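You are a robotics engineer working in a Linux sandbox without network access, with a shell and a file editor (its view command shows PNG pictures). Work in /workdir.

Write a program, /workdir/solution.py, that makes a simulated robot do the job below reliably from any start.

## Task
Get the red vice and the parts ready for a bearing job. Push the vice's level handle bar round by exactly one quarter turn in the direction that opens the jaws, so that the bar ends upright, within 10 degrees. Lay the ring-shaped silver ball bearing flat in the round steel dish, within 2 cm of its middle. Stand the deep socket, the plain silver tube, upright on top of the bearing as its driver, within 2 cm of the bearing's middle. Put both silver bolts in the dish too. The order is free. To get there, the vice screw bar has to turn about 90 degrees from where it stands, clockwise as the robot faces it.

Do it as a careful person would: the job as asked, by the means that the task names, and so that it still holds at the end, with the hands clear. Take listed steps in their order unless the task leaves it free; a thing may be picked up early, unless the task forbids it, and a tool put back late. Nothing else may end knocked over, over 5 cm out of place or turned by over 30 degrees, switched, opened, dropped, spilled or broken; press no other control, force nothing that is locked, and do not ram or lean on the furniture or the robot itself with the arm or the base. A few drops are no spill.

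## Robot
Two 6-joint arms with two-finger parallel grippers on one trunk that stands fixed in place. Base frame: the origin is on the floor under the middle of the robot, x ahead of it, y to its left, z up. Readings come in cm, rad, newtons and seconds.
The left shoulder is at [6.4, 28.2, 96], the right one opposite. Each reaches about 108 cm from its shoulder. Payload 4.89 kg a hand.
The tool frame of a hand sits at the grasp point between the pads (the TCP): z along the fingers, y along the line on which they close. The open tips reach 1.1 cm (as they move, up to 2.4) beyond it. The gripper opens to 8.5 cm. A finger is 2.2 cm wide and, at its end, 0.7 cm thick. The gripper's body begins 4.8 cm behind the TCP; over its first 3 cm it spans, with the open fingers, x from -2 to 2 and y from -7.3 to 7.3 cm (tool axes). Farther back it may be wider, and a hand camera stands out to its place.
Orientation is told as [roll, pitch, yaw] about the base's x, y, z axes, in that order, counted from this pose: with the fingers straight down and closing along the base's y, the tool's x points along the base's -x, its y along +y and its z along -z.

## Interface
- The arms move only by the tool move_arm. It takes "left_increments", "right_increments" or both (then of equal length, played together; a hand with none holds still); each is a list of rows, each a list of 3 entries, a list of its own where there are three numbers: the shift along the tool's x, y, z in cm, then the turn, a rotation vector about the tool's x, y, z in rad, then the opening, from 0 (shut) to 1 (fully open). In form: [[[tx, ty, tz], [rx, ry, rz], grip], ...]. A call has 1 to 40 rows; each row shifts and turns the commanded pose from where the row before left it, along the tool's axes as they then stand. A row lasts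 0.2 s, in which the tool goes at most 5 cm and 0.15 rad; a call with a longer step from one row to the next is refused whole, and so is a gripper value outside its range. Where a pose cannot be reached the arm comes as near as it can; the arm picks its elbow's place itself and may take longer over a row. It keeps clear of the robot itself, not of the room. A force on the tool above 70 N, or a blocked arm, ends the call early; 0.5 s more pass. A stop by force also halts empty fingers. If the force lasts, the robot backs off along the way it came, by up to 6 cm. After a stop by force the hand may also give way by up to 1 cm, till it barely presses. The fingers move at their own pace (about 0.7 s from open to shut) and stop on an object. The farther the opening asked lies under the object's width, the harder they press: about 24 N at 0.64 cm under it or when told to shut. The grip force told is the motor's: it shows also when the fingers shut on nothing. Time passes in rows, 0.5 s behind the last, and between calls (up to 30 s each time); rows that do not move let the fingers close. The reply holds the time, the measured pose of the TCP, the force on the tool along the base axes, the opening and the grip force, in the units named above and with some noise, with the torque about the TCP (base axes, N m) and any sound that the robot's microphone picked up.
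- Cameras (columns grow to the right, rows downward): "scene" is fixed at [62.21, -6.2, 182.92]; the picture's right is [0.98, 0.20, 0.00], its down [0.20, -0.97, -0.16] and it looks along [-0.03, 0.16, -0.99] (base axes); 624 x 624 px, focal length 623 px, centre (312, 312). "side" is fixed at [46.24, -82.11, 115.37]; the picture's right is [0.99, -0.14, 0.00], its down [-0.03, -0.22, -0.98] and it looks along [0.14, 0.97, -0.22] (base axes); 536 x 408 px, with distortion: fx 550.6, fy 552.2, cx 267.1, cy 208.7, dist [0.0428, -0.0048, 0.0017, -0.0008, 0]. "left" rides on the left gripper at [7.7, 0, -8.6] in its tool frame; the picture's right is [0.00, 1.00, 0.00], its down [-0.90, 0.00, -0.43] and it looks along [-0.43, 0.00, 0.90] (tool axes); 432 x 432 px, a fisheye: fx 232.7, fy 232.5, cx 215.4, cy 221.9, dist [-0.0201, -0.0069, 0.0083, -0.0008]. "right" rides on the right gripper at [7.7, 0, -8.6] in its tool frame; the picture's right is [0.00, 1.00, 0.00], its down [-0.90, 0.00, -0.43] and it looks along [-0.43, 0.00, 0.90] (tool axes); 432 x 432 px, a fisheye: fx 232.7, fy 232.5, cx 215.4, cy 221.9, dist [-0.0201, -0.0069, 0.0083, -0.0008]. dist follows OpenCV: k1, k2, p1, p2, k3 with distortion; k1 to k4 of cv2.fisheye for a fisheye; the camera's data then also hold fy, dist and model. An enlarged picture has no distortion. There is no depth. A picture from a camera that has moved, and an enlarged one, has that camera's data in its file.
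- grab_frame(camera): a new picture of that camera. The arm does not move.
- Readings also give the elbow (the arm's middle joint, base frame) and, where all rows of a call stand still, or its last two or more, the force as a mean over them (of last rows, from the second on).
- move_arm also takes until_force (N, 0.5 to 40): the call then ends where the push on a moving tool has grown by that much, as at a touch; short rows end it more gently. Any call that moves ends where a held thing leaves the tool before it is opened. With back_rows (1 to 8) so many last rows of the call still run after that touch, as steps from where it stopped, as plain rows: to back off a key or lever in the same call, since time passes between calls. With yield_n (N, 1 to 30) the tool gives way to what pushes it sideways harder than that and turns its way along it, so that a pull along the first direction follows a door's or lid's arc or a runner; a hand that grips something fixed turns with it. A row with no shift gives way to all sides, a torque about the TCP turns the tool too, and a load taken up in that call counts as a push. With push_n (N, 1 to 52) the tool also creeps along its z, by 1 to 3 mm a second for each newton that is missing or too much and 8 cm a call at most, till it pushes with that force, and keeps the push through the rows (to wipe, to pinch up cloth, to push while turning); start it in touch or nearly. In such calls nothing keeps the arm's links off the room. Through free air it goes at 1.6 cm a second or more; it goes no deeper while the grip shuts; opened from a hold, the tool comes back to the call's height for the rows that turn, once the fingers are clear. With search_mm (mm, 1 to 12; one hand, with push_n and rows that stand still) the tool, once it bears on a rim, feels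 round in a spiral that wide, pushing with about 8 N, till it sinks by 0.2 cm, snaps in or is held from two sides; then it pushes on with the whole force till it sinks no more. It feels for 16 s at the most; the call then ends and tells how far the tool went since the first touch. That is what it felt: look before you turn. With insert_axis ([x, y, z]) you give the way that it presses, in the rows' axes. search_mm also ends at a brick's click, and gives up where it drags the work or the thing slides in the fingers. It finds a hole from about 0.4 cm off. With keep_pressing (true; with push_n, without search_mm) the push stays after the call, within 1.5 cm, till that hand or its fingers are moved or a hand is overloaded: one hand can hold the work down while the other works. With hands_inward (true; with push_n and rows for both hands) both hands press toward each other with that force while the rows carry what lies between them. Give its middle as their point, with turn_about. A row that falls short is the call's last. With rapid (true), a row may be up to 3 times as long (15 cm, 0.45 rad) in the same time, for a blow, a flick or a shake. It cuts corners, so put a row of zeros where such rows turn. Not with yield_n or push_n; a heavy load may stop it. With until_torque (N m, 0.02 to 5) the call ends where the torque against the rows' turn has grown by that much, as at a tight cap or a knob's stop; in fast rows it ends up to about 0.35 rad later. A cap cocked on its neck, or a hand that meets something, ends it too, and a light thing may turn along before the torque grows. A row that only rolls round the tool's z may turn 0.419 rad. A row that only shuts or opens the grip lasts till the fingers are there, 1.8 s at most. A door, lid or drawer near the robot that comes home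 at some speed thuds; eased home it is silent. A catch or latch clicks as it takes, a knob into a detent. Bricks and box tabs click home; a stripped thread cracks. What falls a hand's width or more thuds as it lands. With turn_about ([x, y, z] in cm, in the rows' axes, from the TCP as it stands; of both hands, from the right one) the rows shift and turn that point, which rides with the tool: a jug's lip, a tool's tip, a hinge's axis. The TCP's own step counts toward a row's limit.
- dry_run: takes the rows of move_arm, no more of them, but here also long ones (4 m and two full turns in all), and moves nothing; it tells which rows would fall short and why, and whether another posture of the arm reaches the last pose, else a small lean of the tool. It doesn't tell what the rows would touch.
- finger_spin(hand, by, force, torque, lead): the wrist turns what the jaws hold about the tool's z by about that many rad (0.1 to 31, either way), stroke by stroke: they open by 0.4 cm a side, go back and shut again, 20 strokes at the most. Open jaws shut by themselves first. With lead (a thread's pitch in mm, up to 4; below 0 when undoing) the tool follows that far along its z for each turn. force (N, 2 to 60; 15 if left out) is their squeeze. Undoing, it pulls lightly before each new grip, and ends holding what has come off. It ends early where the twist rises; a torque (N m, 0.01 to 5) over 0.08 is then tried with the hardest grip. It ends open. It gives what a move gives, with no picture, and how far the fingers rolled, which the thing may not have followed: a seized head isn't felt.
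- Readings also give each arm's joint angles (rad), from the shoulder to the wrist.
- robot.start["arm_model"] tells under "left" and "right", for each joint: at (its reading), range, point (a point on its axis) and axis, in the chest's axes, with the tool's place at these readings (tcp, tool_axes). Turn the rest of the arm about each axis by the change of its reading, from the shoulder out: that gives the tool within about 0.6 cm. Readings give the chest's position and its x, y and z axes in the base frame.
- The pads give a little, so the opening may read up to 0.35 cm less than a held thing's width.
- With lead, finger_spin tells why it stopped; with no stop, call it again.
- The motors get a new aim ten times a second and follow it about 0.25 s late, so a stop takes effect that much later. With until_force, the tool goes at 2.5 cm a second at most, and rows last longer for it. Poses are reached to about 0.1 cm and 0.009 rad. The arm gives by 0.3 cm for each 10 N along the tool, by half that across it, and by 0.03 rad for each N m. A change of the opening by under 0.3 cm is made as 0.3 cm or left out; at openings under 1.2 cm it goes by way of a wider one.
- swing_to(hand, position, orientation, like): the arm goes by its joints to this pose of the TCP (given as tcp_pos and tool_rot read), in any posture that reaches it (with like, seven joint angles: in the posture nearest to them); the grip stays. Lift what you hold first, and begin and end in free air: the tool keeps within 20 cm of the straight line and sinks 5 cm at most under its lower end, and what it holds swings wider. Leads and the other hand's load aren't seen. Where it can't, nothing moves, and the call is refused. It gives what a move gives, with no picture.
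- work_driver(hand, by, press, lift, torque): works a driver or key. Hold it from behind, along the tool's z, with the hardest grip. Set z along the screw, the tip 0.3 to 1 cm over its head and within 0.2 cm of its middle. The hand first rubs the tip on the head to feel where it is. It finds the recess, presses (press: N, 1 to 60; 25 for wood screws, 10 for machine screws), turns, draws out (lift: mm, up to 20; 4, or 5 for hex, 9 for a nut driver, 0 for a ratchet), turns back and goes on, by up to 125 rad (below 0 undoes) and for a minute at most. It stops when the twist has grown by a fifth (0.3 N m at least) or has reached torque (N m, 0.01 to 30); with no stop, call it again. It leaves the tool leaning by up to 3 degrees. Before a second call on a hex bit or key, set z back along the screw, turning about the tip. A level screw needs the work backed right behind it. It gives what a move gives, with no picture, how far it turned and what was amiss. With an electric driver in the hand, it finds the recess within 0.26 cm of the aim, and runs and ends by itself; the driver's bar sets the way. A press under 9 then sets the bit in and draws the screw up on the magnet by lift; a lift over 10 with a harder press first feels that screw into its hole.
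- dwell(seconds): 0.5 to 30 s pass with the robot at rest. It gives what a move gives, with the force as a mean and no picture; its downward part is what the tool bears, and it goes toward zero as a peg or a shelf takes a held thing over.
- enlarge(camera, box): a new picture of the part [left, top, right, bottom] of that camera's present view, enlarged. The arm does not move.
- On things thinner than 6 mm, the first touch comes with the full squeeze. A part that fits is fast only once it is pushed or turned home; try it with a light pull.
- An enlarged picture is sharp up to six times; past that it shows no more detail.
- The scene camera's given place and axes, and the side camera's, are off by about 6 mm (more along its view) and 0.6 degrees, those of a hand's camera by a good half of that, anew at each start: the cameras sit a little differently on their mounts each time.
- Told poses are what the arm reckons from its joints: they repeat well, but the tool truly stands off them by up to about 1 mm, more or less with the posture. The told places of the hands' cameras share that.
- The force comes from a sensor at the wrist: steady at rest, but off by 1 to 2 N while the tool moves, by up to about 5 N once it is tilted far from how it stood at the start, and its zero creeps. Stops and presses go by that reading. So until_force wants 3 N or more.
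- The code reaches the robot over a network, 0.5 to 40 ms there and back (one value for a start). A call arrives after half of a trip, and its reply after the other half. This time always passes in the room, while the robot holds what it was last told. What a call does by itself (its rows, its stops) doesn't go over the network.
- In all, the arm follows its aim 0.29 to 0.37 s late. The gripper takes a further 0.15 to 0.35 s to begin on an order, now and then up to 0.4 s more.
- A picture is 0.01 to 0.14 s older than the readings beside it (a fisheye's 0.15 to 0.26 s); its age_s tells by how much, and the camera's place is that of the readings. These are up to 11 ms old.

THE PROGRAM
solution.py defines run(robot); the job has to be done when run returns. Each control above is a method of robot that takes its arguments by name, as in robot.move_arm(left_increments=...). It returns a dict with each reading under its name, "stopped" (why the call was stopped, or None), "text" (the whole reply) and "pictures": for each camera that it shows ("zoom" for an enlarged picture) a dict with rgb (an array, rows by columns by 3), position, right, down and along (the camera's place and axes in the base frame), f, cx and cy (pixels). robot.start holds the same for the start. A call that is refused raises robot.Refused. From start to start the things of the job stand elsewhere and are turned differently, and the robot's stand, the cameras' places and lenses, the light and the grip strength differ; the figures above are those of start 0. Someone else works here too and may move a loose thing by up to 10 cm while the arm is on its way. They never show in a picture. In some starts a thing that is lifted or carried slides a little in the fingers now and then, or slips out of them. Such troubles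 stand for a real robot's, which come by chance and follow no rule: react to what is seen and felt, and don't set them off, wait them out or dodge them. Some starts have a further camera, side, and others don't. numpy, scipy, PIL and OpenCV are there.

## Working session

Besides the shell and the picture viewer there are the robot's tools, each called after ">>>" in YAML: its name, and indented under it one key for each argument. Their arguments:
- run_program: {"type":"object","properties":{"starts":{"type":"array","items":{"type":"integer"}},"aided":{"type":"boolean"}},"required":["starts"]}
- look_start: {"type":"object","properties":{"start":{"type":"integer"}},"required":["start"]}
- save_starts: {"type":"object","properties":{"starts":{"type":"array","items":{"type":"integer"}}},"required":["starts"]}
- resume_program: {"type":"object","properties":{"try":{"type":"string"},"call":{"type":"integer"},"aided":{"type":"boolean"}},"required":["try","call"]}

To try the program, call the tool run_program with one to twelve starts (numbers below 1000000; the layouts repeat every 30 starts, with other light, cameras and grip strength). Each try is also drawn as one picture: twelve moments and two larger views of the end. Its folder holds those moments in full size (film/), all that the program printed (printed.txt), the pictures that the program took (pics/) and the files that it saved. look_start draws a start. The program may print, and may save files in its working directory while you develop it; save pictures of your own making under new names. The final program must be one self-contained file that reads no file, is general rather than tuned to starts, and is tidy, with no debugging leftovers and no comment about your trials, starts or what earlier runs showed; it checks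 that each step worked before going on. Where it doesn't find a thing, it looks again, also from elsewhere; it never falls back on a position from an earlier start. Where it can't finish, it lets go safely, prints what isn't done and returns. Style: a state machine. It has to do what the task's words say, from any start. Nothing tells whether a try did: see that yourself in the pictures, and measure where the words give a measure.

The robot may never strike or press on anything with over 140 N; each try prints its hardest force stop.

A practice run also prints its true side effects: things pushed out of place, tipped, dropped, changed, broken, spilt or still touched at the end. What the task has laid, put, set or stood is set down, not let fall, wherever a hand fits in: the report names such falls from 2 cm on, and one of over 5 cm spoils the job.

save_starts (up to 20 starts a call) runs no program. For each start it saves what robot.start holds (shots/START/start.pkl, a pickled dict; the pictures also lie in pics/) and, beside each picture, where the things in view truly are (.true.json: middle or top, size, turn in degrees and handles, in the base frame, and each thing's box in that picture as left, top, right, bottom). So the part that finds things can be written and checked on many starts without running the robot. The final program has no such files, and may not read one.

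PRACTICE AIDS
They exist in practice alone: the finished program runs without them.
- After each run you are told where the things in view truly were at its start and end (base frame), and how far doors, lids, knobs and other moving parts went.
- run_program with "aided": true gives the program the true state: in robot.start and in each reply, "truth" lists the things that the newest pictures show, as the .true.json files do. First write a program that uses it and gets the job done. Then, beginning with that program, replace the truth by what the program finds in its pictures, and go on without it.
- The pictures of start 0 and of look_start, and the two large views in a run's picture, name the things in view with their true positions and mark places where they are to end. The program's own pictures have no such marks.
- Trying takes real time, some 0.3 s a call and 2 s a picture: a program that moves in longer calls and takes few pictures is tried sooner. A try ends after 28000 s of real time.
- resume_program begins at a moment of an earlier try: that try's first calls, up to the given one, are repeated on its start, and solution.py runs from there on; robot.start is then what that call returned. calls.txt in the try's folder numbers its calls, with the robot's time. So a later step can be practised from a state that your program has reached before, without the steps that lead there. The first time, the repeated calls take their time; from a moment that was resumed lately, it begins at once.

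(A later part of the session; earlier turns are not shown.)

```bash
cd /workdir; cat src/30_world.py src/50_eyes.py
```

```text
# ---------------------------------------------------------------------------------------------
# What stands on the bench

def corner_distance(*excess):
    """Signed distance to a solid, from how far a point is outside it along each of its axes."""
    outside = np.sqrt(sum(np.maximum(e, 0) ** 2 for e in excess))
    return outside + np.minimum(np.maximum.reduce(excess), 0)


@dataclass(eq=False)
class Part:
    """A loose part. Its axis points up if it stands, and to the head if it is a bolt."""
    kind: str
    centre: np.ndarray
    axis: np.ndarray
    score: float = 1.0
    covered: bool = False  # a bearing with the socket on it
    mouth: np.ndarray = None  # the way that a lying socket's open end faces, once that has been seen

    @classmethod
    def resting(cls, kind, place, axis=UP):
        part = cls(kind, place, axis)
        return replace(part, centre=place + part.rest_height * UP)

    @property
    def lying(self):
        return abs(self.axis[2]) < 0.5

    @property
    def fallen(self):
        return self.kind == "socket" and self.lying

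    @property
    def width(self):
        return 2 * {"bearing": BEARING_RADIUS, "socket": SOCKET_RADIUS, "bolt": SHANK_RADIUS}[self.kind]

    @property
    def rest_height(self):
        """Height of its middle above what it rests on."""
        if self.kind == "socket":
            return SOCKET_RADIUS if self.lying else SOCKET_LENGTH / 2
        return BEARING_HEIGHT / 2 if self.kind == "bearing" else BOLT_AXIS_HEIGHT

    def cylinders(self):
        """Its shape: (middle along the axis, half length, radius) of each cylinder."""
        if self.kind == "bolt":
            return [(0, BOLT_LENGTH / 2, SHANK_RADIUS), ((BOLT_LENGTH - HEAD_LENGTH) / 2, HEAD_LENGTH / 2, HEAD_RADIUS)]
        return [(0, (BEARING_HEIGHT if self.kind == "bearing" else SOCKET_LENGTH) / 2, self.width / 2)]

    def distance(self, points):
        offset = points - self.centre
        along = offset @ self.axis
        across = np.sqrt(np.maximum((offset ** 2).sum(-1) - along ** 2, 0))
        return np.minimum.reduce([corner_distance(abs(along - middle) - half, across - radius)
                                  for middle, half, radius in self.cylinders()])

    def surface(self):
        """Points spread over its surface."""
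        first, second = np.linalg.svd(self.axis[None])[2][1:]
        points = []
        for middle, half, radius in self.cylinders():
            along, turn = combinations(np.linspace(middle - half, middle + half, 2 + int(half)),
                                       np.linspace(0, 2 * np.pi, 4 + int(6 * radius), endpoint=False))
            points.append(np.outer(along, self.axis)
                          + radius * (np.outer(np.cos(turn), first) + np.outer(np.sin(turn), second)))
        return self.centre + np.concatenate(points)

    def features(self, eye):
        """What it shows to the eye: groups of sharp edges, and groups of broad bright streaks."""
        axis, half = self.axis, self.cylinders()[0][1]
        start, end = self.centre - half * axis, self.centre + half * axis
        if self.kind == "bearing":
            pairs = [(BEARING_RADIUS, 1.65)] + [(1.25, 0.85)] * (not self.covered)
            return [np.concatenate([ring(end, axis, radius) for radius in pair]) for pair in pairs], []
        if self.kind == "bolt":
            neck = end - HEAD_LENGTH * axis
            crest = ring(start, axis, SHANK_RADIUS, eye - self.centre, 0.8)
            thread = np.concatenate([crest + np.r_[shift, 0, 0, 0] for shift in np.linspace(0, neck - start, 30)])
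            return [thread, np.r_[rims(neck, end, 0.9, eye), flanks(neck, end, 0.9, eye)]], np.array_split(line(start, neck), 2)
        if self.lying:
            ends = [ring(centre, axis, SOCKET_RADIUS, eye - centre, 1.3) for centre in (start, end)]
            return ends + np.array_split(flanks(start, end, SOCKET_RADIUS, eye), 2), []
        return [ring(end, axis, SOCKET_RADIUS), ring(end, axis, SOCKET_RADIUS - 0.3)], []


@dataclass(eq=False)
class Dish:
    centre: np.ndarray  # of its foot
    score: float = 1.0
    rim_only: bool = False

    def features(self, eye):
        rim = ring(self.centre + DISH_HEIGHT * UP, UP, DISH_RADIUS - 0.05)
        floor = ring(self.centre + (DISH_FLOOR_HEIGHT - 0.15) * UP, UP, DISH_FLOOR_RADIUS + 0.15)
        return np.array_split(rim, 3) if self.rim_only else [rim, floor], []


@dataclass(eq=False)
class Vice:
    centre: np.ndarray  # of the bar
    heading: float  # of the screw, away from the robot
    angle: float = 0.0  # of the bar, clockwise from level
    score: float = 1.0

    def local(self, points):
        """Coordinates along the screw and to the left of it, and the height above the bench."""
        offset = points - self.centre
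        return offset @ level(self.heading), offset @ level(self.heading + np.pi / 2), offset[..., 2] + BAR_HEIGHT

    def distance(self, points):
        along, left, height = self.local(points)
        return np.minimum.reduce([
            corner_distance(abs(along - (near + far) / 2) - (far - near) / 2, abs(left) - half, height - top)
            for near, far, half, top in VICE_BLOCKS])

    def bar_point(self, angle, left, up=0.0):
        """A point that turns with the bar: left and up from the hub while the bar is level."""
        across = left * np.cos(angle) - up * np.sin(angle)
        height = left * np.sin(angle) + up * np.cos(angle)
        return self.centre + np.multiply.outer(across, level(self.heading + np.pi / 2)) + np.multiply.outer(height, UP)

    def features(self, eye):
        screw = HUB_RADIUS * level(self.heading)
        hub = self.centre - screw, self.centre + screw, HUB_RADIUS, eye
        rods = [flanks(*self.bar_point(self.angle, side * np.array([1.8, BAR_HALF_LENGTH - 0.8])), BAR_RADIUS, eye)
                for side in (-1, 1)]
        knobs = [ring(end, unit(eye - end), 0.6) for end in self.bar_point(self.angle, BAR_HALF_LENGTH * np.array([-1, 1]))]
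        return rods + [np.concatenate([flanks(*hub), rims(*hub), *knobs])], []


@dataclass(eq=False)
class Clutter:
    """Distances to everything else that stands tall on the bench, on a 1 cm grid."""
    corner: np.ndarray
    distances: np.ndarray

    def distance(self, points):
        cells = np.moveaxis(points - self.corner, -1, 0)
        within = ndimage.map_coordinates(self.distances, cells, order=1, mode="nearest")
        return corner_distance(within, cells[2] - self.distances.shape[2] + 1)


@dataclass(eq=False)
class World:
    """What is known of the bench and the things on it."""
    bench: float = None  # height of its top
    outline: np.ndarray = None  # polygon within which it is known to be
    vice: Vice = None
    clutter: Clutter = None
    dish: np.ndarray = None  # the middle of its foot
    parts: list = field(default_factory=list)

    def of_kind(self, kind):
        return [part for part in self.parts if part.kind == kind]

    def first(self, kind):
        return next(iter(self.of_kind(kind)), None)

    def missing(self):
        return [kind for kind, count in WANTED.items() if len(self.of_kind(kind)) < count]

    def in_dish(self, point):
        return self.dish is not None and apart(point, self.dish) < DISH_RADIUS - 0.5

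    def ground(self, point):
        """The place on the bench, or on the dish's floor, under a point."""
        return np.r_[point[:2], self.bench + DISH_FLOOR_HEIGHT * self.in_dish(point)]

    def inside_edge(self, point):
        return cv2.pointPolygonTest(self.outline, (float(point[0]), float(point[1])), True)

    def dish_distance(self, points):
        radius, height = apart(points, self.dish), points[..., 2] - self.bench
        slope = np.arctan2(DISH_RADIUS - 0.2 - DISH_FLOOR_RADIUS, DISH_HEIGHT - DISH_FLOOR_HEIGHT)
        inner = (DISH_FLOOR_RADIUS - radius) * np.cos(slope) + (height - DISH_FLOOR_HEIGHT) * np.sin(slope)
        return np.maximum(inner, corner_distance(radius - DISH_RADIUS, height - DISH_HEIGHT))

    def distance(self, points):
        """Distance to the nearest thing on the bench. Each counts as solid down to the bench."""
        gaps = np.full(points.shape[:-1], 50.0)
        for thing in [self.vice, self.clutter] + self.parts:
            if thing is not None:
                gaps = np.minimum(gaps, thing.distance(points))
        return gaps if self.dish is None else np.minimum(gaps, self.dish_distance(points))


# ---------------------------------------------------------------------------------------------
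# The gripper and the arms

def tip_reach(opening):
    """How far the fingertips stand beyond the TCP."""
    return np.sqrt(5.75 ** 2 - (opening / 2 - 0.55) ** 2) - 3.3


def tip_drop(axes, opening):
    """How far the lowest corner of the fingertips hangs under the point midway between them."""
    return 1.1 * abs(axes[..., 2, 0]) + (opening / 2 + 0.7) * abs(axes[..., 2, 1])


@lru_cache
def gripper_shape(opening):
    """Balls [x, y, z, radius] in the tool frame that cover the gripper; on the fingers they are points."""
    half, tip = opening / 2, tip_reach(opening)
    knuckle, elbow = (half + 3.2, tip - 4.1, 1.4), (6.7, -6.0 - 0.3 * opening, 1.4)
    outlines = [  # corners (y, z, half width in x), spacing, points across, radius
        ([(half, tip, 1.1), (half + 0.7, tip, 1.1), (half + 1.25, tip - 0.75, 1.1), knuckle], 0.5, 5, 0.0),
        ([(half, tip - 0.9, 1.1), (half, tip - 3.5, 1.1)], 1.0, 2, 0.0),
        ([(half + 0.6, tip - 4.0, 1.5), (1.3, -7.4, 1.5)], 1.2, 2, 0.6),
        ([knuckle, elbow], 1.0, 3, 0.2)]
    balls = []
    for corners, spacing, across, radius in outlines:
        for a, b in zip(corners, corners[1:]):
            for y, z, x in np.linspace(a, b, 2 + int(np.linalg.norm(np.subtract(a, b)) / spacing)):
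                balls += [(share * x, side * y, z, radius) for share in np.linspace(-1, 1, across) for side in (-1, 1)]
    balls += [(x, y, -5.4, 0.8) for x in (-1.2, 1.2) for y in (-1.5, 0, 1.5)]  # palm
    balls += [(3.2 * np.cos(a), 3.2 * np.sin(a), -9.9, 1.0) for a in np.arange(12) * np.pi / 6]  # body
    balls += [(0, 0, z, 4.5) for z in (-13, -16, -19)]
    balls += [(-4.5, y, z, 1.2) for y in (-1.7, 0, 1.7) for z in (-8.3, -10.5)]  # connector box
    balls += [(8.2, 0, -9.6, 2.4), (5.3, 0, -11.4, 1.3)]  # camera
    return np.unique(np.round(balls, 3), axis=0)


def path(stations, step):
    """Poses through the stations, a row apart."""
    poses = [stations[0]]
    for station in stations[1:]:
        change = station - poses[-1]
        count = max(1.0, np.linalg.norm(change[:3]) / step, abs(change[3:]).sum() / 0.13)
        poses += list(np.linspace(poses[-1], station, int(np.ceil(count)) + 1)[1:])
    return np.array(poses)


class Link:
    """The robot and its latest readings."""

    def __init__(self, robot):
        self.robot, self.reading = robot, robot.start

    def move(self, **arguments):
        self.reading = self.robot.move_arm(**arguments)
        return self.reading["stopped"]


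class Arm:
    UPPER, FORE, OFFSET, WRIST, HAND = 42.5, 39.2, 13.3, 10.0, 24.2  # link lengths
    STRETCH = 81.4  # farthest from shoulder to wrist with the elbow still a little bent

    def __init__(self, link, name):
        self.link, self.name, self.side = link, name, 1 if name == "left" else -1
        start = link.robot.start
        self.base = np.add(start["chest position"], start["arm_model"][name]["point"][0])
        self.park = np.r_[self.base + [44, 0, 18], 0, 0, 0]
        self.grip = 1.0

    @property
    def width(self):
        return self.link.reading[self.name + "_width"]

    @property
    def force(self):
        return np.array(self.link.reading[self.name + "_force"])

    @property
    def pose(self):
        """The measured pose, its yaw counted through the turn of the last joint."""
        reading = self.link.reading
        pose = np.r_[reading[self.name + "_tcp_pos"], reading[self.name + "_tool_rot"]]
        joints = reading[self.name + "_joint angles"]
        yaw = self.side * (joints[6] - joints[0])
        pose[5] = yaw + wrapped(pose[5] - yaw)
        return pose

    def unwound(self, poses):
        """The poses with each yaw counted within half a turn of the arm's own heading."""
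        poses = np.array(poses, float)
        ahead = heading_of(poses[..., :3] - self.base) + 0.15 * self.side
        poses[..., 5] = ahead + wrapped(poses[..., 5] - ahead)
        return poses

    def posture(self, poses, spare=0.0):
        """For each pose: whether the arm reaches it with so much to spare, and balls that cover its links there."""
        axes = axes_of(poses)
        tool = axes[:, :, 2]
        outer = poses[:, :3] - self.HAND * tool
        heading = heading_of(outer - self.base) + self.side * np.arcsin(
            np.minimum(self.OFFSET / apart(outer, self.base), 1))
        ahead, normal = level(heading), level(heading + np.pi / 2)
        link = np.cross(tool, normal)
        link /= np.linalg.norm(link, axis=1, keepdims=True)
        inner = outer - self.WRIST * link
        end = inner + self.side * self.OFFSET * normal
        out, up = ((end - self.base) * ahead).sum(1), end[:, 2] - self.base[2]
        stretch = np.hypot(out, up)
        rise = np.arctan2(up, out) + np.arccos(np.clip(
            (stretch ** 2 + self.UPPER ** 2 - self.FORE ** 2) / (2 * stretch * self.UPPER), -1, 1))
        elbow = self.base + self.UPPER * (np.cos(rise)[:, None] * ahead + np.sin(rise)[:, None] * UP)
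        twist = np.arctan2((link * axes[:, :, 1]).sum(1), -(link * axes[:, :, 0]).sum(1))
        reached = ((stretch < self.STRETCH - spare) & (stretch > 25) & (abs(twist) < 2.8) & (abs(poses[:, 5] - heading) < 2.9)
                   & (self.side * outer[:, 1] > -24))
        balls = [outer, outer + 4 * tool, (outer + inner) / 2, inner, inner - 2.5 * link, (inner + end) / 2,
                 end + 2.5 * self.side * normal] + [end + share * (elbow - end) for share in np.arange(0, 0.7, 0.1)]
        return reached, np.stack(balls, 1)

    def clearance(self, world, poses, opening, load=None):
        """Least gap between the things on the bench and the arm, its gripper and the load (points in
        the tool frame) at each pose; minus infinity where the arm doesn't reach."""
        reached, links = self.posture(poses)
        result = np.full(len(poses), -np.inf)
        shape = gripper_shape(opening)
        if load is not None:
            shape = np.r_[shape, np.c_[load, np.zeros(len(load))]]
        radii = np.r_[shape[:, 3], np.full(links.shape[1], 5.0)]
        for batch in np.array_split(np.flatnonzero(reached), 1 + reached.sum() // 200):
            if len(batch):
                hand = poses[batch, None, :3] + shape[:, :3] @ axes_of(poses[batch]).transpose(0, 2, 1)
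                points = np.concatenate([hand, links[batch]], 1)
                gaps = world.distance(points)
                gaps = np.where(radii > 0, np.minimum(gaps, points[..., 2] - world.bench), gaps)
< truncated lines 321-381 >
...  size, half = int(min(reach, 15) * cells) + 1, int(np.ceil(half * cells))
    grid = grid_round(origin, (size + half) / cells, scale, plane)
    image = np.log(view.colours(grid, scale) + 15)
    fields = [direction_field(image, False), direction_field(10 * cv2.GaussianBlur(image[..., 2], (0, 0), scale / 4), True)]
    fields = [field * view.shows(grid)[..., None] for field in fields]
    if not fine:
        fields = [cv2.pyrDown(field) for field in fields]
    scores = []
    for kinds in features:
        matches = [cv2.matchTemplate(field, kernel(group), cv2.TM_CCORR) for field, groups in zip(fields, kinds) for group in groups]
        scores.append(np.maximum(matches, 0).prod(0) ** (1 / len(matches)))
    best, turn = np.max(scores, 0), np.argmax(scores, 0)
    peaks = np.argwhere(best == ndimage.maximum_filter(best, 2 * cells + 1))
    peaks = peaks[np.argsort(-best[tuple(peaks.T)])[:count]]
    return [replace(guesses[turn[row, column]], score=best[row, column],
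                    centre=centre + np.array([column - half, row - half]) @ plane[:2] / cells) for row, column in peaks]


def find_parts(view, guess, half, count=1, expected=False):
    """Parts like the guess that the view shows within half (cm) of it, the best first. They may be turned any way,
    unless the part is expected there as guessed: then a fainter match will do."""
    def turned(part, angles):
        return [replace(part, axis=level(heading_of(part.axis) + angle)) for angle in np.radians(angles)] if part.lying else [part]

    if view is None:
        return []
    least = (0.28 if guess.kind == "bolt" else 0.38 if guess.covered or guess.lying else 0.5) * (0.6 if expected else 1)
    angles = range(-20, 21, 10) if expected else range(0, 360 if guess.kind == "bolt" else 180, 10)
    rough = search(view, turned(guess, angles), half, count)
    found = [search(view, turned(part, [-6, -3, 0, 3, 6]), 0.6, fine=True)[0] for part in rough if part.score > least / 2]
    return sorted((part for part in found if part.score > least), key=lambda part: -part.score)


def mouth_seen(view, socket):
    """The way that a lying socket's open end faces, from whether the end towards the camera is dark."""
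    near = socket.axis * np.sign(socket.axis @ (view.position - socket.centre))
    face = grid_round(socket.centre + SOCKET_LENGTH / 2 * near, 0.5, 10, np.array([np.cross(UP, near), UP]))
    dark = np.median(view.colours(face, 10)) < 0.55 * np.median(view.colours(grid_round(socket.centre, 5, 4), 4))
    return near if dark else -near


def colour_masks(view, marks):
    """Where a view shows wood, red paint and green paint, judged against its colour at marks on the bench."""
    image = np.log(cv2.GaussianBlur(view.rgb.astype(np.float32), (0, 0), 1) + 4)
    tint = image[..., :2] - image[..., 1:]
    columns, rows = np.round(view.pixels(marks[view.shows(marks)])).astype(int).T
    tint -= np.median(tint[rows, columns], 0)
    brown = (tint[..., 0] > -0.13) & (tint[..., 0] < 0.35) & (tint[..., 1] > -0.15)
    green = ndimage.binary_dilation(ndimage.binary_opening(tint[..., 0] < -0.25), iterations=2)
    return {"wood": ndimage.binary_opening(brown, np.ones((3, 3))), "red": tint[..., 0] > 0.5,
            "green": ndimage.binary_fill_holes(green)}


class Overview:
    """Wide views of the bench from several places, the scene camera's first, sorted by colour."""

    def __init__(self, views, marks):
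        self.views = [view for view in views if view.shows(marks).sum() > 20]
        self.masks = [colour_masks(view, marks) for view in self.views]
        self.marks, self.corner = marks, marks.min(0) + [-3, 1, 0]
        self.cells = self.corner + np.moveaxis(np.indices((65, 105, 30)), 0, -1)

    def votes(self, points, colour):
        """For each view: 1 where it shows that colour at a point, -1 where another, 0 where nothing."""
        return np.array([2 * view.shows(points, masks[colour]) - 1 * view.shows(points)
                         for view, masks in zip(self.views, self.masks)])

    def red_middle(self):
        """The middle of the largest red thing on the bench."""
        layer = self.cells[:, :, 5]
        votes = self.votes(layer, "red")
        labels, count = ndimage.label(((votes > 0).sum(0) >= 2) & (votes.sum(0) > 0))
        return layer[labels == 1 + np.bincount(labels.ravel())[1:].argmax()].mean(0) if count else None

    def clutter(self, world):
        """Whatever else stands on the bench: it is where no grain was seen, and hides the wood from most views."""
        cells, height = self.cells, self.cells[..., 2] - world.bench
        known = (world.vice.distance(cells) < 2) | (apart(cells, world.dish) < DISH_RADIUS + 1.5)
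        near_grain = KDTree(self.marks).query(cells[:, :, 0])[0] < 3.5
        no_grain = ndimage.distance_transform_edt(near_grain | known[:, :, 0]) < 4.5
        wood, green = self.votes(cells, "wood"), self.votes(cells, "green")
        low = (height < CLUTTER_HEIGHTS[1]) & ((wood < 0).sum(0) > np.maximum(1, 3 * (wood > 0).sum(0)))
        low &= (wood[0, ..., :1] <= 0) | (wood[..., :1].sum(0) <= 0)  # not where its foot is seen bare
        grinder = (height < GRINDER_HEIGHT) & (green > 0).any(0) & (green >= 0).all(0)
        solid = ndimage.binary_opening((low | grinder) & ~known & no_grain[..., None], np.ones((2, 4, 3)))
        labels, _ = ndimage.label(solid)
        solid &= (np.bincount(labels.ravel())[labels] > 80) & np.isin(labels, labels[height < CLUTTER_HEIGHTS[0]])
        solid |= solid.any(2, keepdims=True) & (height < CLUTTER_HEIGHTS[0])
        solid = np.maximum.accumulate(solid[..., ::-1], 2)[..., ::-1]
        return Clutter(self.corner, ndimage.distance_transform_edt(~solid) - 0.5)


class Eyes:
    """The cameras, and the search for the things of the job."""
    TILE = 8.5  # half the side of a square of the bench that one enlarged picture covers

    def __init__(self, robot, arms, world):
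        self.robot, self.arms, self.world = robot, {arm.name: arm for arm in arms}, world
        self.fixes = dict.fromkeys(Calibration.CAMERAS, np.zeros(6))
        self.blind = {"scene": None} | {name: self.gripper_mask(name) for name in self.arms}
        self.mistakes = []  # parts that a closer look did not bear out

    def start_pose(self, name):
        return np.r_[self.robot.start[name + "_tcp_pos"], self.robot.start[name + "_tool_rot"]]

    def gripper_mask(self, name):
        """The pixels of a hand's camera that its open gripper covers."""
        view, pose, shape = View(self.robot.start["pictures"][name]), self.start_pose(name), gripper_shape(FULL_OPENING)
        mask = np.zeros(view.usable.shape, np.uint8)
        for point, radius in zip(pose[:3] + shape[:, :3] @ axes_of(pose).T, shape[:, 3]):
            if view.shows(point):
                cv2.circle(mask, np.round(view.pixels(point)).astype(int).tolist(), int((radius + 0.6) * view.sharpness(point)), 1, -1)
        return mask > 0

    def view_of(self, camera, picture):
        """The view in one of the camera's whole pictures."""
        return View(picture, self.fixes[camera], self.blind[camera])

    def grab(self, camera):
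        return self.robot.grab_frame(camera=camera)["pictures"][camera]

    def outlook(self, camera):
        """The camera's place and axes as they are now, without a new picture."""
        picture = dict(self.robot.start["pictures"][camera])
        if camera in self.arms:
            then, now = self.start_pose(camera), self.arms[camera].pose
            turn = axes_of(now) @ axes_of(then).T
            picture["position"] = now[:3] + turn @ (picture["position"] - then[:3])
            picture |= {axis: turn @ picture[axis] for axis in ("right", "down", "along")}
        return self.view_of(camera, picture)

    def zoom(self, camera, centre, radius, normal=UP):
        """An enlarged view of a disc, or None if the camera doesn't see it."""
        view = self.outlook(camera)
        pixels = view.pixels(ring(centre, normal, radius)[:, :3])
        pixels = np.clip(pixels[pixels[:, 0] > -1e4], 0, view.usable.shape[::-1]).astype(int)
        if not len(pixels) or np.ptp(pixels, axis=0).min() < 20:
            return None
        box = [*pixels.min(0).tolist(), *pixels.max(0).tolist()]
        return View(self.robot.enlarge(camera=camera, box=box)["pictures"]["zoom"], self.fixes[camera])

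    def faces(self, camera, point):
        """Whether the camera looks down on a point steeply enough to make out things there."""
        view = self.outlook(camera)
        return unit(view.position - point)[2] > 0.65 and view.shows(grid_round(point, 5, 0.4)).mean() > 0.3

    def vice_near(self, camera, red):
        """The vice, by its level bar on the robot's side of its red body."""
        guess = np.r_[red[:2] - [10, 0], self.world.bench + BAR_HEIGHT]
        view = self.zoom(camera, guess, 14)
        if view is None:
            return None
        vice = search(view, [Vice(guess, heading) for heading in np.radians(np.arange(-30, 31, 3))], 6)[0]
        vice = search(view, [replace(vice, heading=vice.heading + turn) for turn in np.radians(np.arange(-2, 3))], 0.5, fine=True)[0]
        return vice if vice.score > 0.3 else None

    def bar_seen(self, camera):
        """The vice with its bar at the angle that a camera in front of it shows, or None."""
        vice = self.world.vice
        plane = np.array([level(vice.heading + np.pi / 2), UP, level(vice.heading)])
        view = self.zoom(camera, vice.centre, 9.5, plane[2])
        if view is None:
            return None
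        vice = search(view, [replace(vice, angle=angle) for angle in np.radians(np.arange(-30, 150, 4))], 1.5, plane=plane)[0]
        vice = search(view, [replace(vice, angle=vice.angle + turn) for turn in np.radians(np.arange(-3, 4))], 0.5, 1, True, plane)[0]
        return vice if vice.score > 0.25 else None

    def dish_near(self, view, place, half, least):
        if view is None:
            return None
        dish = search(view, [Dish(np.r_[place[:2], self.world.bench])], half)[0]
        dish = search(view, [dish], 0.6, fine=True)[0]
        return dish.centre if dish.score > least else None

    def dish_candidates(self, camera):
        """Places worth a closer look for the dish: where it was last, then rings in a whole picture."""
        if self.world.dish is not None:
            yield self.world.dish
        view = self.view_of(camera, self.grab(camera))
        low, high = self.world.outline.min(0), self.world.outline.max(0)
        guess = Dish(np.r_[(low + high) / 2, self.world.bench], rim_only=True)
        yield from (dish.centre for dish in search(view, [guess], (high - low).max() / 2, 5))

    def find_dish(self, camera):
        for place in self.dish_candidates(camera):
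            dish = self.dish_near(self.zoom(camera, place + 2 * UP, 10.5), place, 2, 0.4)
            if dish is not None:
                return dish
        return None

    def tiles(self):
        """The middles of squares that cover the bench."""
        low, high = self.world.outline.min(0) - 2, np.minimum(self.world.outline.max(0) + 2, [108, np.inf])
        counts = np.ceil((high - low) / (2 * self.TILE)).astype(int)
        spans = [np.linspace(a + self.TILE, b - self.TILE, count) for a, b, count in zip(low, high, counts)]
        return list(combinations(*spans, [self.world.bench]).T)

    def find_missing(self, camera, hints):
        """Add missing parts to the world: from the dish, from the hinted places and from all over the bench."""
        world, taken = self.world, []
        looks = [(world.ground(world.dish), DISH_FLOOR_RADIUS - 0.5)]
        looks += [(world.ground(hint), 5) for hint in hints if not world.in_dish(hint)]
        looks += [(tile, self.TILE + 0.5) for tile in self.tiles()]
        for place, half in looks:
            if world.missing() and self.faces(camera, place):
                view = self.zoom(camera, place + UP, 1.3 * half + 3)
                taken.append((view, place, half))
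                for guess in (Part.resting("bearing", place), Part.resting("socket", place), Part.resting("bolt", place, level(0))):
                    for part in self.matches(view, guess, half):
                        standing_in_dish = part.kind == "socket" and world.in_dish(part.centre)
                        world.parts.append(self.on_bearing(part, view) if standing_in_dish else part)
        fallen = [part for view, place, half in taken for part in self.matches(view, Part.resting("socket", place, level(0)), half)]
        world.parts += sorted(fallen, key=lambda part: part.score)[-1:]

    def matches(self, view, guess, half):
        """Believable parts like the guess within half (cm) of it, for as long as one of their kind is missing."""
        world = self.world
        in_dish = guess.centre[2] - guess.rest_height > world.bench + DISH_FLOOR_HEIGHT / 2
        for part in find_parts(view, guess, half, 4) if guess.kind in world.missing() else []:
            if guess.kind in world.missing() and world.in_dish(part.centre) == in_dish and self.believable(part, view):
                yield part

    def believable(self, part, view):
        """Whether a match is on the bench, and not another thing's edges."""
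        world = self.world
        if world.inside_edge(part.centre) < -8 or world.vice.distance(part.centre) < 0:
            return False
        if any(other.kind == part.kind and apart(other.centre, part.centre) < 1.5 for other in self.mistakes):
            return False
        if part.kind == "socket" and not part.lying:
            top = part.centre + SOCKET_LENGTH / 2 * UP
            return all(apart(view.on_plane(top, other.centre + BEARING_HEIGHT / 2 * UP), other.centre) > 0.8
                       for other in world.of_kind("bearing"))
        if part.kind == "socket":
            sight = part.centre + np.outer(np.arange(25), unit(view.position - part.centre))
            if world.vice.distance(sight).min() < 0.5 or world.clutter.distance(sight).min() < 2:
                return False
        for other in world.parts:
            if other.lying and part.lying and abs(other.axis @ part.axis) > 0.9 and other.distance(part.centre) < 0.2:
                return False
        return all(apart(other.centre, part.centre) > 1 for other in world.parts)

    def on_bearing(self, socket, view):
        """A socket seen standing in the dish, put on top of the bearing if that is under it."""
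        world, top = self.world, socket.centre + SOCKET_LENGTH / 2 * UP
        raised = replace(socket, centre=view.on_plane(top, top + BEARING_HEIGHT * UP) - SOCKET_LENGTH / 2 * UP)
        if "bearing" in world.missing():
            world.parts += find_parts(view, replace(Part.resting("bearing", world.ground(raised.centre)), covered=True), 1.8)
        bearing = world.first("bearing")
        return raised if bearing and apart(bearing.centre, raised.centre) < BEARING_RADIUS + 0.3 else socket
```

```bash
cd /workdir; tail -n 25 src/30_world.py; sed -n 1,45p src/50_eyes.py
```

```text
                gaps = world.distance(points)
                gaps = np.where(radii > 0, np.minimum(gaps, points[..., 2] - world.bench), gaps)
                result[batch] = (gaps - radii).min(1)
        return result

    def move(self, *goals, step=4.0, touch=None):
        """Go through the goals and come to rest. With touch (N), stop where the tool meets that force.
        Returns why the move stopped early, or None."""
        poses = path([self.pose, *goals], step)
        axes = axes_of(poses)
        rows = [[(axes[i].T @ (poses[i + 1, :3] - poses[i, :3])).tolist(),
                 Rotation.from_matrix(axes[i].T @ axes[i + 1]).as_rotvec().tolist(), self.grip]
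                for i in range(len(poses) - 1)]
        rows += [[[0, 0, 0], [0, 0, 0], self.grip]] * 2
        options = {"until_force": touch} if touch else {}
        for first in range(0, len(rows), 40):
            stopped = self.link.move(**{self.name + "_increments": rows[first:first + 40]}, **options)
            if stopped:
                return stopped
        short = abs(self.pose - poses[-1])
        return "fell short" if short[:3].max() > 0.7 or short[3:].max() > 0.08 else None

    def open_to(self, opening):
        self.grip = min(1.0, opening / FULL_OPENING)
        self.link.move(**{self.name + "_increments": [[[0, 0, 0], [0, 0, 0], self.grip]] * 4})


# ---------------------------------------------------------------------------------------------
# Finding things in pictures

def direction_field(image, bright_only):
    """The direction in which the picture's lines run, its angle doubled so that opposite directions are
    alike: a vector of length 1 on a clear line, and 0 where there is none."""
    xx, yy, xy = (cv2.Sobel(image, -1, *order).reshape(*image.shape[:2], -1) for order in ((2, 0), (0, 2), (1, 1)))
    bend = np.minimum(xx + yy, 0) if bright_only else xx + yy
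    direction = cv2.GaussianBlur(np.stack([(yy - xx) * bend, -2 * xy * bend], -1).sum(2), (0, 0), 1.3)
    strength = cv2.GaussianBlur((xx * xx + yy * yy + 2 * xy * xy).sum(2), (0, 0), 1.3)
    return direction / (strength[..., None] + 0.1)


def search(view, guesses, half, count=1, fine=False, plane=np.eye(3)):
    """The best matches of a thing's features with the picture, within half (cm) of where the guesses put it.
    The guesses differ in how the thing is turned. It is moved along the first two axes of the plane."""
    features = [guess.features(view.position) for guess in guesses]
    centre, normal = guesses[0].centre, plane[2]
    origin = centre + normal * np.median((features[0][0][0][:, :3] - centre) @ normal)
    scale = 2 * int(np.clip(0.6 * view.sharpness(origin), 3, 10))
    cells = scale if fine else scale // 2

    def thrown(points):
        return (view.on_plane(points, origin, normal) - origin) @ plane[:2].T

    def kernel(group):
        places = thrown(group[:, :3])
        x, y = (thrown(group[:, :3] + 0.01 * group[:, 3:]) - places).T
        lengths = np.hypot(x, y) + 1e-9
        weights = np.zeros((2 * size + 1, 2 * size + 1, 2), np.float32)
        index = np.clip(np.round(places[:, ::-1] * cells).astype(int) + size, 0, 2 * size)
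        np.add.at(weights, tuple(index.T), (np.array([x * x - y * y, 2 * x * y]) / lengths / lengths.sum()).T)
        return weights

    reach = max(abs(thrown(group[:, :3])).max() for edges, _ in features for group in edges)
    size, half = int(min(reach, 15) * cells) + 1, int(np.ceil(half * cells))
    grid = grid_round(origin, (size + half) / cells, scale, plane)
    image = np.log(view.colours(grid, scale) + 15)
    fields = [direction_field(image, False), direction_field(10 * cv2.GaussianBlur(image[..., 2], (0, 0), scale / 4), True)]
    fields = [field * view.shows(grid)[..., None] for field in fields]
    if not fine:
        fields = [cv2.pyrDown(field) for field in fields]
    scores = []
```

```bash
cd /workdir; cat src/40_plan.py
```

```text
# ---------------------------------------------------------------------------------------------
# Planning grasps, set-downs and the ways between them

TIP_GAP = 0.2  # left under the fingertips where they take a low part
SOCKET_GRIP_HEIGHT = 2.2  # of the fingertips above the foot of a standing socket
RELEASE_PLAY = 0.8  # by how much the fingers open to let go
HOVER = 7.0  # the hand looks from this far above a grasp or a set-down
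CARRY_HEIGHT = 3.6  # of a held part above where it is taken or set down


def crowding(clearance):
    """The cost of a small clearance."""
    return np.where(clearance > 0.05, 1 / np.clip(clearance, 0.05, 2.0) - 0.5, np.inf)


@dataclass(eq=False)
class Hold:
    """A part in the fingers."""
    part: Part  # in the tool frame
    roll: float  # of the tool when the part is to be set down
    pitch: float

    @classmethod
    def taken(cls, part, pose, stand_up=False):
        axes = axes_of(pose)
        held = replace(part, centre=(part.centre - pose[:3]) @ axes, axis=part.axis @ axes, mouth=None)
        return cls(held, pose[3], pose[4] + stand_up * np.pi / 2)

    @property
    def down(self):
        """The way down in the tool frame when the part is to be set down."""
        return -UP @ axes_of([0, 0, 0, self.roll, self.pitch, 0])

    @property
    def slack(self):
        """How far a socket can slide down without leaving the fingers. The flat parts would drop out at once."""
        tips = np.array([0, 0, tip_reach(self.part.width)])
        return ((tips - self.part.surface()) @ self.down).max() if self.part.kind == "socket" else 0.0

    def load(self):
        """Points in the tool frame that cover the part, also if it has slid."""
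        return np.concatenate([self.part.surface() + slide * self.down for slide in {0.0, 0.85 * self.slack}])

    def lifted(self, pose):
        """The pose raised to the height at which the part is carried."""
        return moved(pose, max(CARRY_HEIGHT, self.slack + 0.8) * UP)

    def part_at(self, pose):
        axes = axes_of(pose)
        return replace(self.part, centre=pose[:3] + axes @ self.part.centre, axis=axes @ self.part.axis)

    def poses(self, places, yaws, rolls=None):
        """The poses that rest the part on these places, or the fingertips if they would get there first."""
        poses = np.zeros((len(yaws), 6))
        poses[:, 3], poses[:, 4], poses[:, 5] = self.roll if rolls is None else rolls, self.pitch, yaws
        axes = axes_of(poses)
        poses[:, :3] = places + self.part_at(poses[0]).rest_height * UP - axes @ self.part.centre
        width = self.part.width
        tips = poses[:, 2] + axes[:, 2, 2] * tip_reach(width) - tip_drop(axes, width + RELEASE_PLAY)
        poses[:, 2] += np.maximum(places[:, 2] - tips, 0)
        return poses

    def yaw_for(self, heading):
        """The yaw of the tool at which a lying part has this heading."""
        return heading - heading_of(self.part_at(np.array([0, 0, 0, self.roll, self.pitch, 0])).axis)


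@dataclass(eq=False)
class Move:
    """One part taken by one arm to the dish, or to a free place on the bench."""
    arm: Arm
    part: Part
    grasp: np.ndarray
    opening: float
    hold: Hold
    stand_up: bool
    to_dish: bool
    place: np.ndarray
    cost: float
    replans: int = 0


@dataclass(eq=False)
class Planner:
    world: World
    arms: list
    failures: list = field(default_factory=list)  # poses at which a grasp or a set-down went wrong
    spots: dict = field(default_factory=dict)  # what bolt_spots has worked out, by the dish's place and contents

    def without(self, *parts):
        """A planner for the bench as it would be without these parts."""
        return replace(self, world=replace(self.world, parts=[part for part in self.world.parts if part not in parts]))

    def nearest_first(self):
        return sorted(self.arms, key=lambda arm: apart(arm.base, self.world.dish))

    def dish_arm(self):
        return self.nearest_first()[0]

    def costs(self, arm, poses, opening, load=None):
        """The cost of working at each pose, coming straight down from above it."""
        cost = np.full(len(poses), np.inf)
        above = arm.posture(poses, 0.5)[0] & arm.posture(poses + [0, 0, HOVER, 0, 0, 0], 0.5)[0]
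        if above.any():
            cost[above] = crowding(arm.clearance(self.world, poses[above], opening, load))
        for failure in self.failures:
            cost += 6 * ((apart(poses, failure) < 1.5) & (abs(wrapped(poses[:, 3:] - failure[3:])).max(1) < 0.2))
        return cost + 0.05 * wrapped(poses[:, 5] - heading_of(poses[:, :3] - arm.base)) ** 2

    def grasps(self, arm, part, stand_up):
        """Ways to take a part, as (cost, pose, opening), the cheapest for each lean of the tool."""
        pitches, ends = np.radians(np.arange(-35, 31, 5)), heading_of(np.array([part.axis, -part.axis]))
        if stand_up:  # from its open end, which then comes up
            yaws = ends if part.mouth is None else [heading_of(-part.mouth)]
            roll, pitch, yaw, along = combinations([0], np.radians([-45, -40, -35, -30]), yaws, [0])
        elif part.lying:
            roll, pitch, yaw, along = combinations(np.radians(np.arange(-12, 13, 4)), pitches, ends, [0, -0.7, -1.4])
        else:
            roll, pitch, yaw, along = combinations([0], pitches, np.arange(24) * np.pi / 12, [0])
        effort = 8 * pitch ** 2 * (not stand_up) + 60 * roll ** 2 + abs(along)
        poses = np.c_[np.zeros((len(yaw), 3)), roll, pitch, yaw]
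        axes = axes_of(poses)
        tool = axes[:, :, 2]
        if stand_up:
            points = part.centre - 0.9 * level(heading_of(tool))
        else:
            points = part.centre + np.outer(along, part.axis)
        foot = part.centre[2] - part.rest_height
        best = {}
        for play, risk in ((1.7, 0), (0.9, 1.5)):
            opening = part.width + play
            if part.kind == "socket" and not part.lying:
                points[:, 2] = foot + SOCKET_GRIP_HEIGHT + 1.3
                tips = foot + SOCKET_GRIP_HEIGHT
            else:
                tips = foot + TIP_GAP + tip_drop(axes, opening)
            poses[:, :3] = points + tool * ((tips - points[:, 2]) / tool[:, 2] - tip_reach(part.width))[:, None]
            poses = arm.unwound(poses)
            costs = self.costs(arm, poses, opening) + effort + risk
            for cost, pose in zip(costs, poses.copy()):
                lean = (pose[3], pose[4], part.lying and level(pose[5]) @ part.axis > 0)
                if cost < best.get(lean, [np.inf])[0]:
                    best[lean] = (cost, pose, opening)
        return sorted(best.values(), key=lambda grasp: grasp[0])

    def bearing_ways(self):
        """The cheapest ways to lay the bearing: their costs, and the points that it and the fingertips then take up."""
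        arm, bearing = self.dish_arm(), Part.resting("bearing", self.world.ground(self.world.dish))
        pitch, yaw = combinations(np.radians(np.arange(-35, 36, 5)), np.arange(24) * np.pi / 12)
        poses, opening = np.c_[np.zeros((len(yaw), 4)), pitch, yaw], bearing.width + RELEASE_PLAY
        poses[:, :3] = bearing.centre - axes_of(poses)[:, :, 2] * (tip_reach(bearing.width) - 0.2)
        costs = self.without(*self.world.of_kind("bearing"), *self.world.of_kind("socket")).costs(arm, arm.unwound(poses), opening)
        costs += 8 * pitch ** 2
        best = np.argmin(costs.reshape(-1, 24), 0) * 24 + np.arange(24)
        tips = gripper_shape(opening)[gripper_shape(opening)[:, 2] > tip_reach(opening) - 2, :3]
        return costs[best], np.array([np.r_[pose[:3] + tips @ axes_of(pose).T, bearing.surface()] for pose in poses[best]])

    def bolt_spots(self):
        """Places and headings for a bolt round the middle of the dish, and what laying the bearing would then cost."""
        world = self.world
        key = (*world.dish, *(part for part in world.parts if world.in_dish(part.centre)))
        if key not in self.spots:
            side, out, along, flip = combinations(np.arange(24) * np.pi / 12, [2.8, 3.1, 3.5, 3.9, 4.3], [-0.8, 0, 0.8], [-1, 1])
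            headings = side + flip * np.pi / 2
            places = world.ground(world.dish) + out[:, None] * level(side) + along[:, None] * level(headings)
            costs, points = self.bearing_ways()
            gaps = [Part.resting("bolt", place, level(heading)).distance(points).min(1) for place, heading in zip(places, headings)]
            costs = np.minimum((costs + crowding(np.array(gaps) - 0.1)).min(1), 30)
            keep = costs < costs.min() + 15
            self.spots[key] = places[keep], headings[keep], costs[keep] - costs.min()
        return self.spots[key]

    def bolt_places(self, hold):
        """Where the bolt leaves the bearing room; if need be with the tool rolled, or from a little above the floor."""
        places, headings, costs = self.bolt_spots()
        index, roll, lift = combinations(range(len(places)), np.radians(np.arange(-24, 25, 6)), [0, 0.6])
        index = index.astype(int)
        poses = hold.poses(places[index], hold.yaw_for(headings[index]), roll)
        poses[:, 2] += lift
        return poses, costs[index] + 6 * (roll - hold.roll) ** 2 + 8 * lift

    def bearing_places(self, hold):
        """In the middle of the dish, or a little off it if that gives the fingers room."""
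        yaw, off, towards = combinations(np.arange(24) * np.pi / 12, [0, 0.4, 0.8], np.arange(8) * np.pi / 4)
        keep = (off > 0) | (towards == 0)
        places = self.world.dish + DISH_FLOOR_HEIGHT * UP + level(towards[keep]) * off[keep, None]
        return hold.poses(places, yaw[keep]), 3 * off[keep]

    def socket_places(self, hold):
        yaws = np.arange(24) * np.pi / 12
        top = self.world.first("bearing").centre + BEARING_HEIGHT / 2 * UP
        return hold.poses(np.tile(top, (len(yaws), 1)), yaws), 0

    def free_places(self, arms, count, near):
        """Open places on the bench that these arms reach with ease, and their costs, the cheapest first."""
        world = self.world
        low, high = world.outline.min(0), world.outline.max(0)
        places = combinations(np.arange(low[0], high[0], 2), np.arange(low[1], high[1], 2), [world.bench]).T
        inside = np.array([world.inside_edge(place) for place in places])
        room = np.minimum(world.distance(places + UP), inside)
        room = np.minimum.reduce([room, apart(places, world.dish) - DISH_RADIUS, world.clutter.distance(places + UP) - 4])
        costs = 0.8 * np.maximum(9 - room, 0) + 0.03 * apart(places, near)
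        for arm in arms:
            costs += 0.4 * np.maximum(apart(places, arm.base) - 86, 0) + np.maximum(-18 - arm.side * places[:, 1], 0)
        order = [i for i in np.argsort(costs) if room[i] > 4][:count]
        return places[order], costs[order]

    def bench_places(self, arm, hold, near):
        """Where the arm nearest to the dish can take the part on: a bolt along that arm, a lying socket across it."""
        places, costs = self.free_places({arm, self.dish_arm()}, 25, near)
        if not len(places):
            return np.zeros((0, 6)), 0
        index, turn = combinations(range(len(places)), np.arange(12) * np.pi / 6)
        places, costs = places[index.astype(int)], costs[index.astype(int)]
        yaws = turn
        if hold.part_at(np.array([0, 0, 0, hold.roll, hold.pitch, 0])).lying:
            yaws = hold.yaw_for(heading_of(places - self.dish_arm().base) + turn)
            costs = costs + 2 * (np.sin(turn) if hold.part.kind == "bolt" else np.cos(turn)) ** 2
        return hold.poses(places, yaws), costs

    def set_down(self, arm, hold, to_dish, near, limit=np.inf):
        """The cheapest pose in which to set the held part down and its cost; None and the limit if none costs less."""
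        planner = self
        if not to_dish:
            poses, effort = self.bench_places(arm, hold, near)
        elif hold.part.kind == "socket":
            poses, effort = self.socket_places(hold)
            planner = self.without(*self.world.of_kind("bearing"))
        else:
            poses, effort = self.bolt_places(hold) if hold.part.kind == "bolt" else self.bearing_places(hold)
        poses, best = arm.unwound(poses), None
        effort = effort + 0.1 * abs(poses[:, 5] - near[5])
        for batch in np.array_split(np.argsort(effort), 1 + len(poses) // 300):
            if not len(batch) or effort[batch[0]] >= limit:
                break
            costs = planner.costs(arm, poses[batch], hold.part.width + RELEASE_PLAY, hold.part.surface()) + effort[batch]
            if costs.min() < limit:
                best, limit = poses[batch[np.argmin(costs)]], costs.min()
        return best, limit

    def best_move(self, arm, part, to_dish, stand_up=False, limit=np.inf):
        """The cheapest move of this kind, if it costs less than the limit."""
        best, others = None, self.without(part)
        for cost, grasp, opening in others.grasps(arm, part, stand_up)[:30]:
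            if cost + 0.5 >= limit:
                break
            hold = Hold.taken(part, grasp, stand_up)
            place, more = others.set_down(arm, hold, to_dish, grasp, limit - cost)
            if place is not None and others.route(arm, hold.lifted(grasp), hold.lifted(place), part.width, hold.load()):
                limit = cost + more
                best = Move(arm, part, grasp, opening, hold, stand_up, to_dish, place, limit)
        return best

    def cost_after(self, move):
        """The cost of going on from where a move leaves its part: into the dish, or upright if it has fallen."""
        part, least = move.hold.part_at(move.place), np.inf
        for arm in self.nearest_first():
            onward = self.without(move.part).best_move(arm, part, not part.fallen, part.fallen, least)
            least = onward.cost if onward else least
        return least

    def plan(self, part, to_dish):
        """The best next move for a part: onto the bench, or to the dish, be it by way of the bench."""
        if part.fallen:
            ways = [(False, True, 0), (False, False, 10)]  # (into the dish, stand it up, extra cost)
        else:
            ways = [(True, False, 0), (False, False, 3)] if to_dish else [(False, False, 0)]
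        best, limit = None, np.inf
        for (direct, stand_up, extra), arm in product(ways, self.nearest_first()):
            move = self.best_move(arm, part, direct, stand_up, limit - extra)
            if move:
                cost = move.cost + extra + (self.cost_after(move) if to_dish and not direct else 0)
                best, limit = (move, cost) if cost < limit else (best, limit)
        return best

    def route(self, arm, start, goal, opening, load=None):
        """Poses from the start to the goal, each raised no more than keeps it clear of things.
        A load stays over the bench. None if there is no safe way."""
        margin, step = (4.0, 3.5) if load is None else (1.3, 2.0)
        middle = (start + goal) / 2
        vias = [moved(middle, 12 * level(heading)) * [1, 1, 1, 0, 0, 1] for heading in np.arange(4) * np.pi / 2]
        best, least = None, np.inf
        for via in [middle] + [via for via in vias if load is None or self.world.inside_edge(via) > 5]:
            cost = 0.25 * apart(via, middle)
            if cost >= least:
                continue
            way = path([start, via, goal], step)
            heights, gaps = way[:, 2].copy(), arm.clearance(self.world, way, opening, load)
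            low = np.flatnonzero(gaps < margin)
            for _ in range(45):
                higher = arm.clearance(self.world, way[low] + [0, 0, 0.7, 0, 0, 0], opening, load)
                low, higher = low[np.isfinite(higher)], higher[np.isfinite(higher)]
                way[low, 2], gaps[low] = way[low, 2] + 0.7, higher
                low = low[higher < margin]
                if not len(low):
                    break
            eased = way.copy()
            eased[:, 2] = np.maximum(way[:, 2], ndimage.maximum_filter1d(way[:, 2] * (way[:, 2] > heights), 3))
            way = np.where(arm.posture(eased)[0][:, None], eased, way)
            worst = gaps[1:-1].min()
            cost += (way[:, 2] - heights).max() + 10 * max(margin - worst, 0)
            if worst > 0.3 and cost < least:
                best, least = [*way, goal], cost
        return best
```

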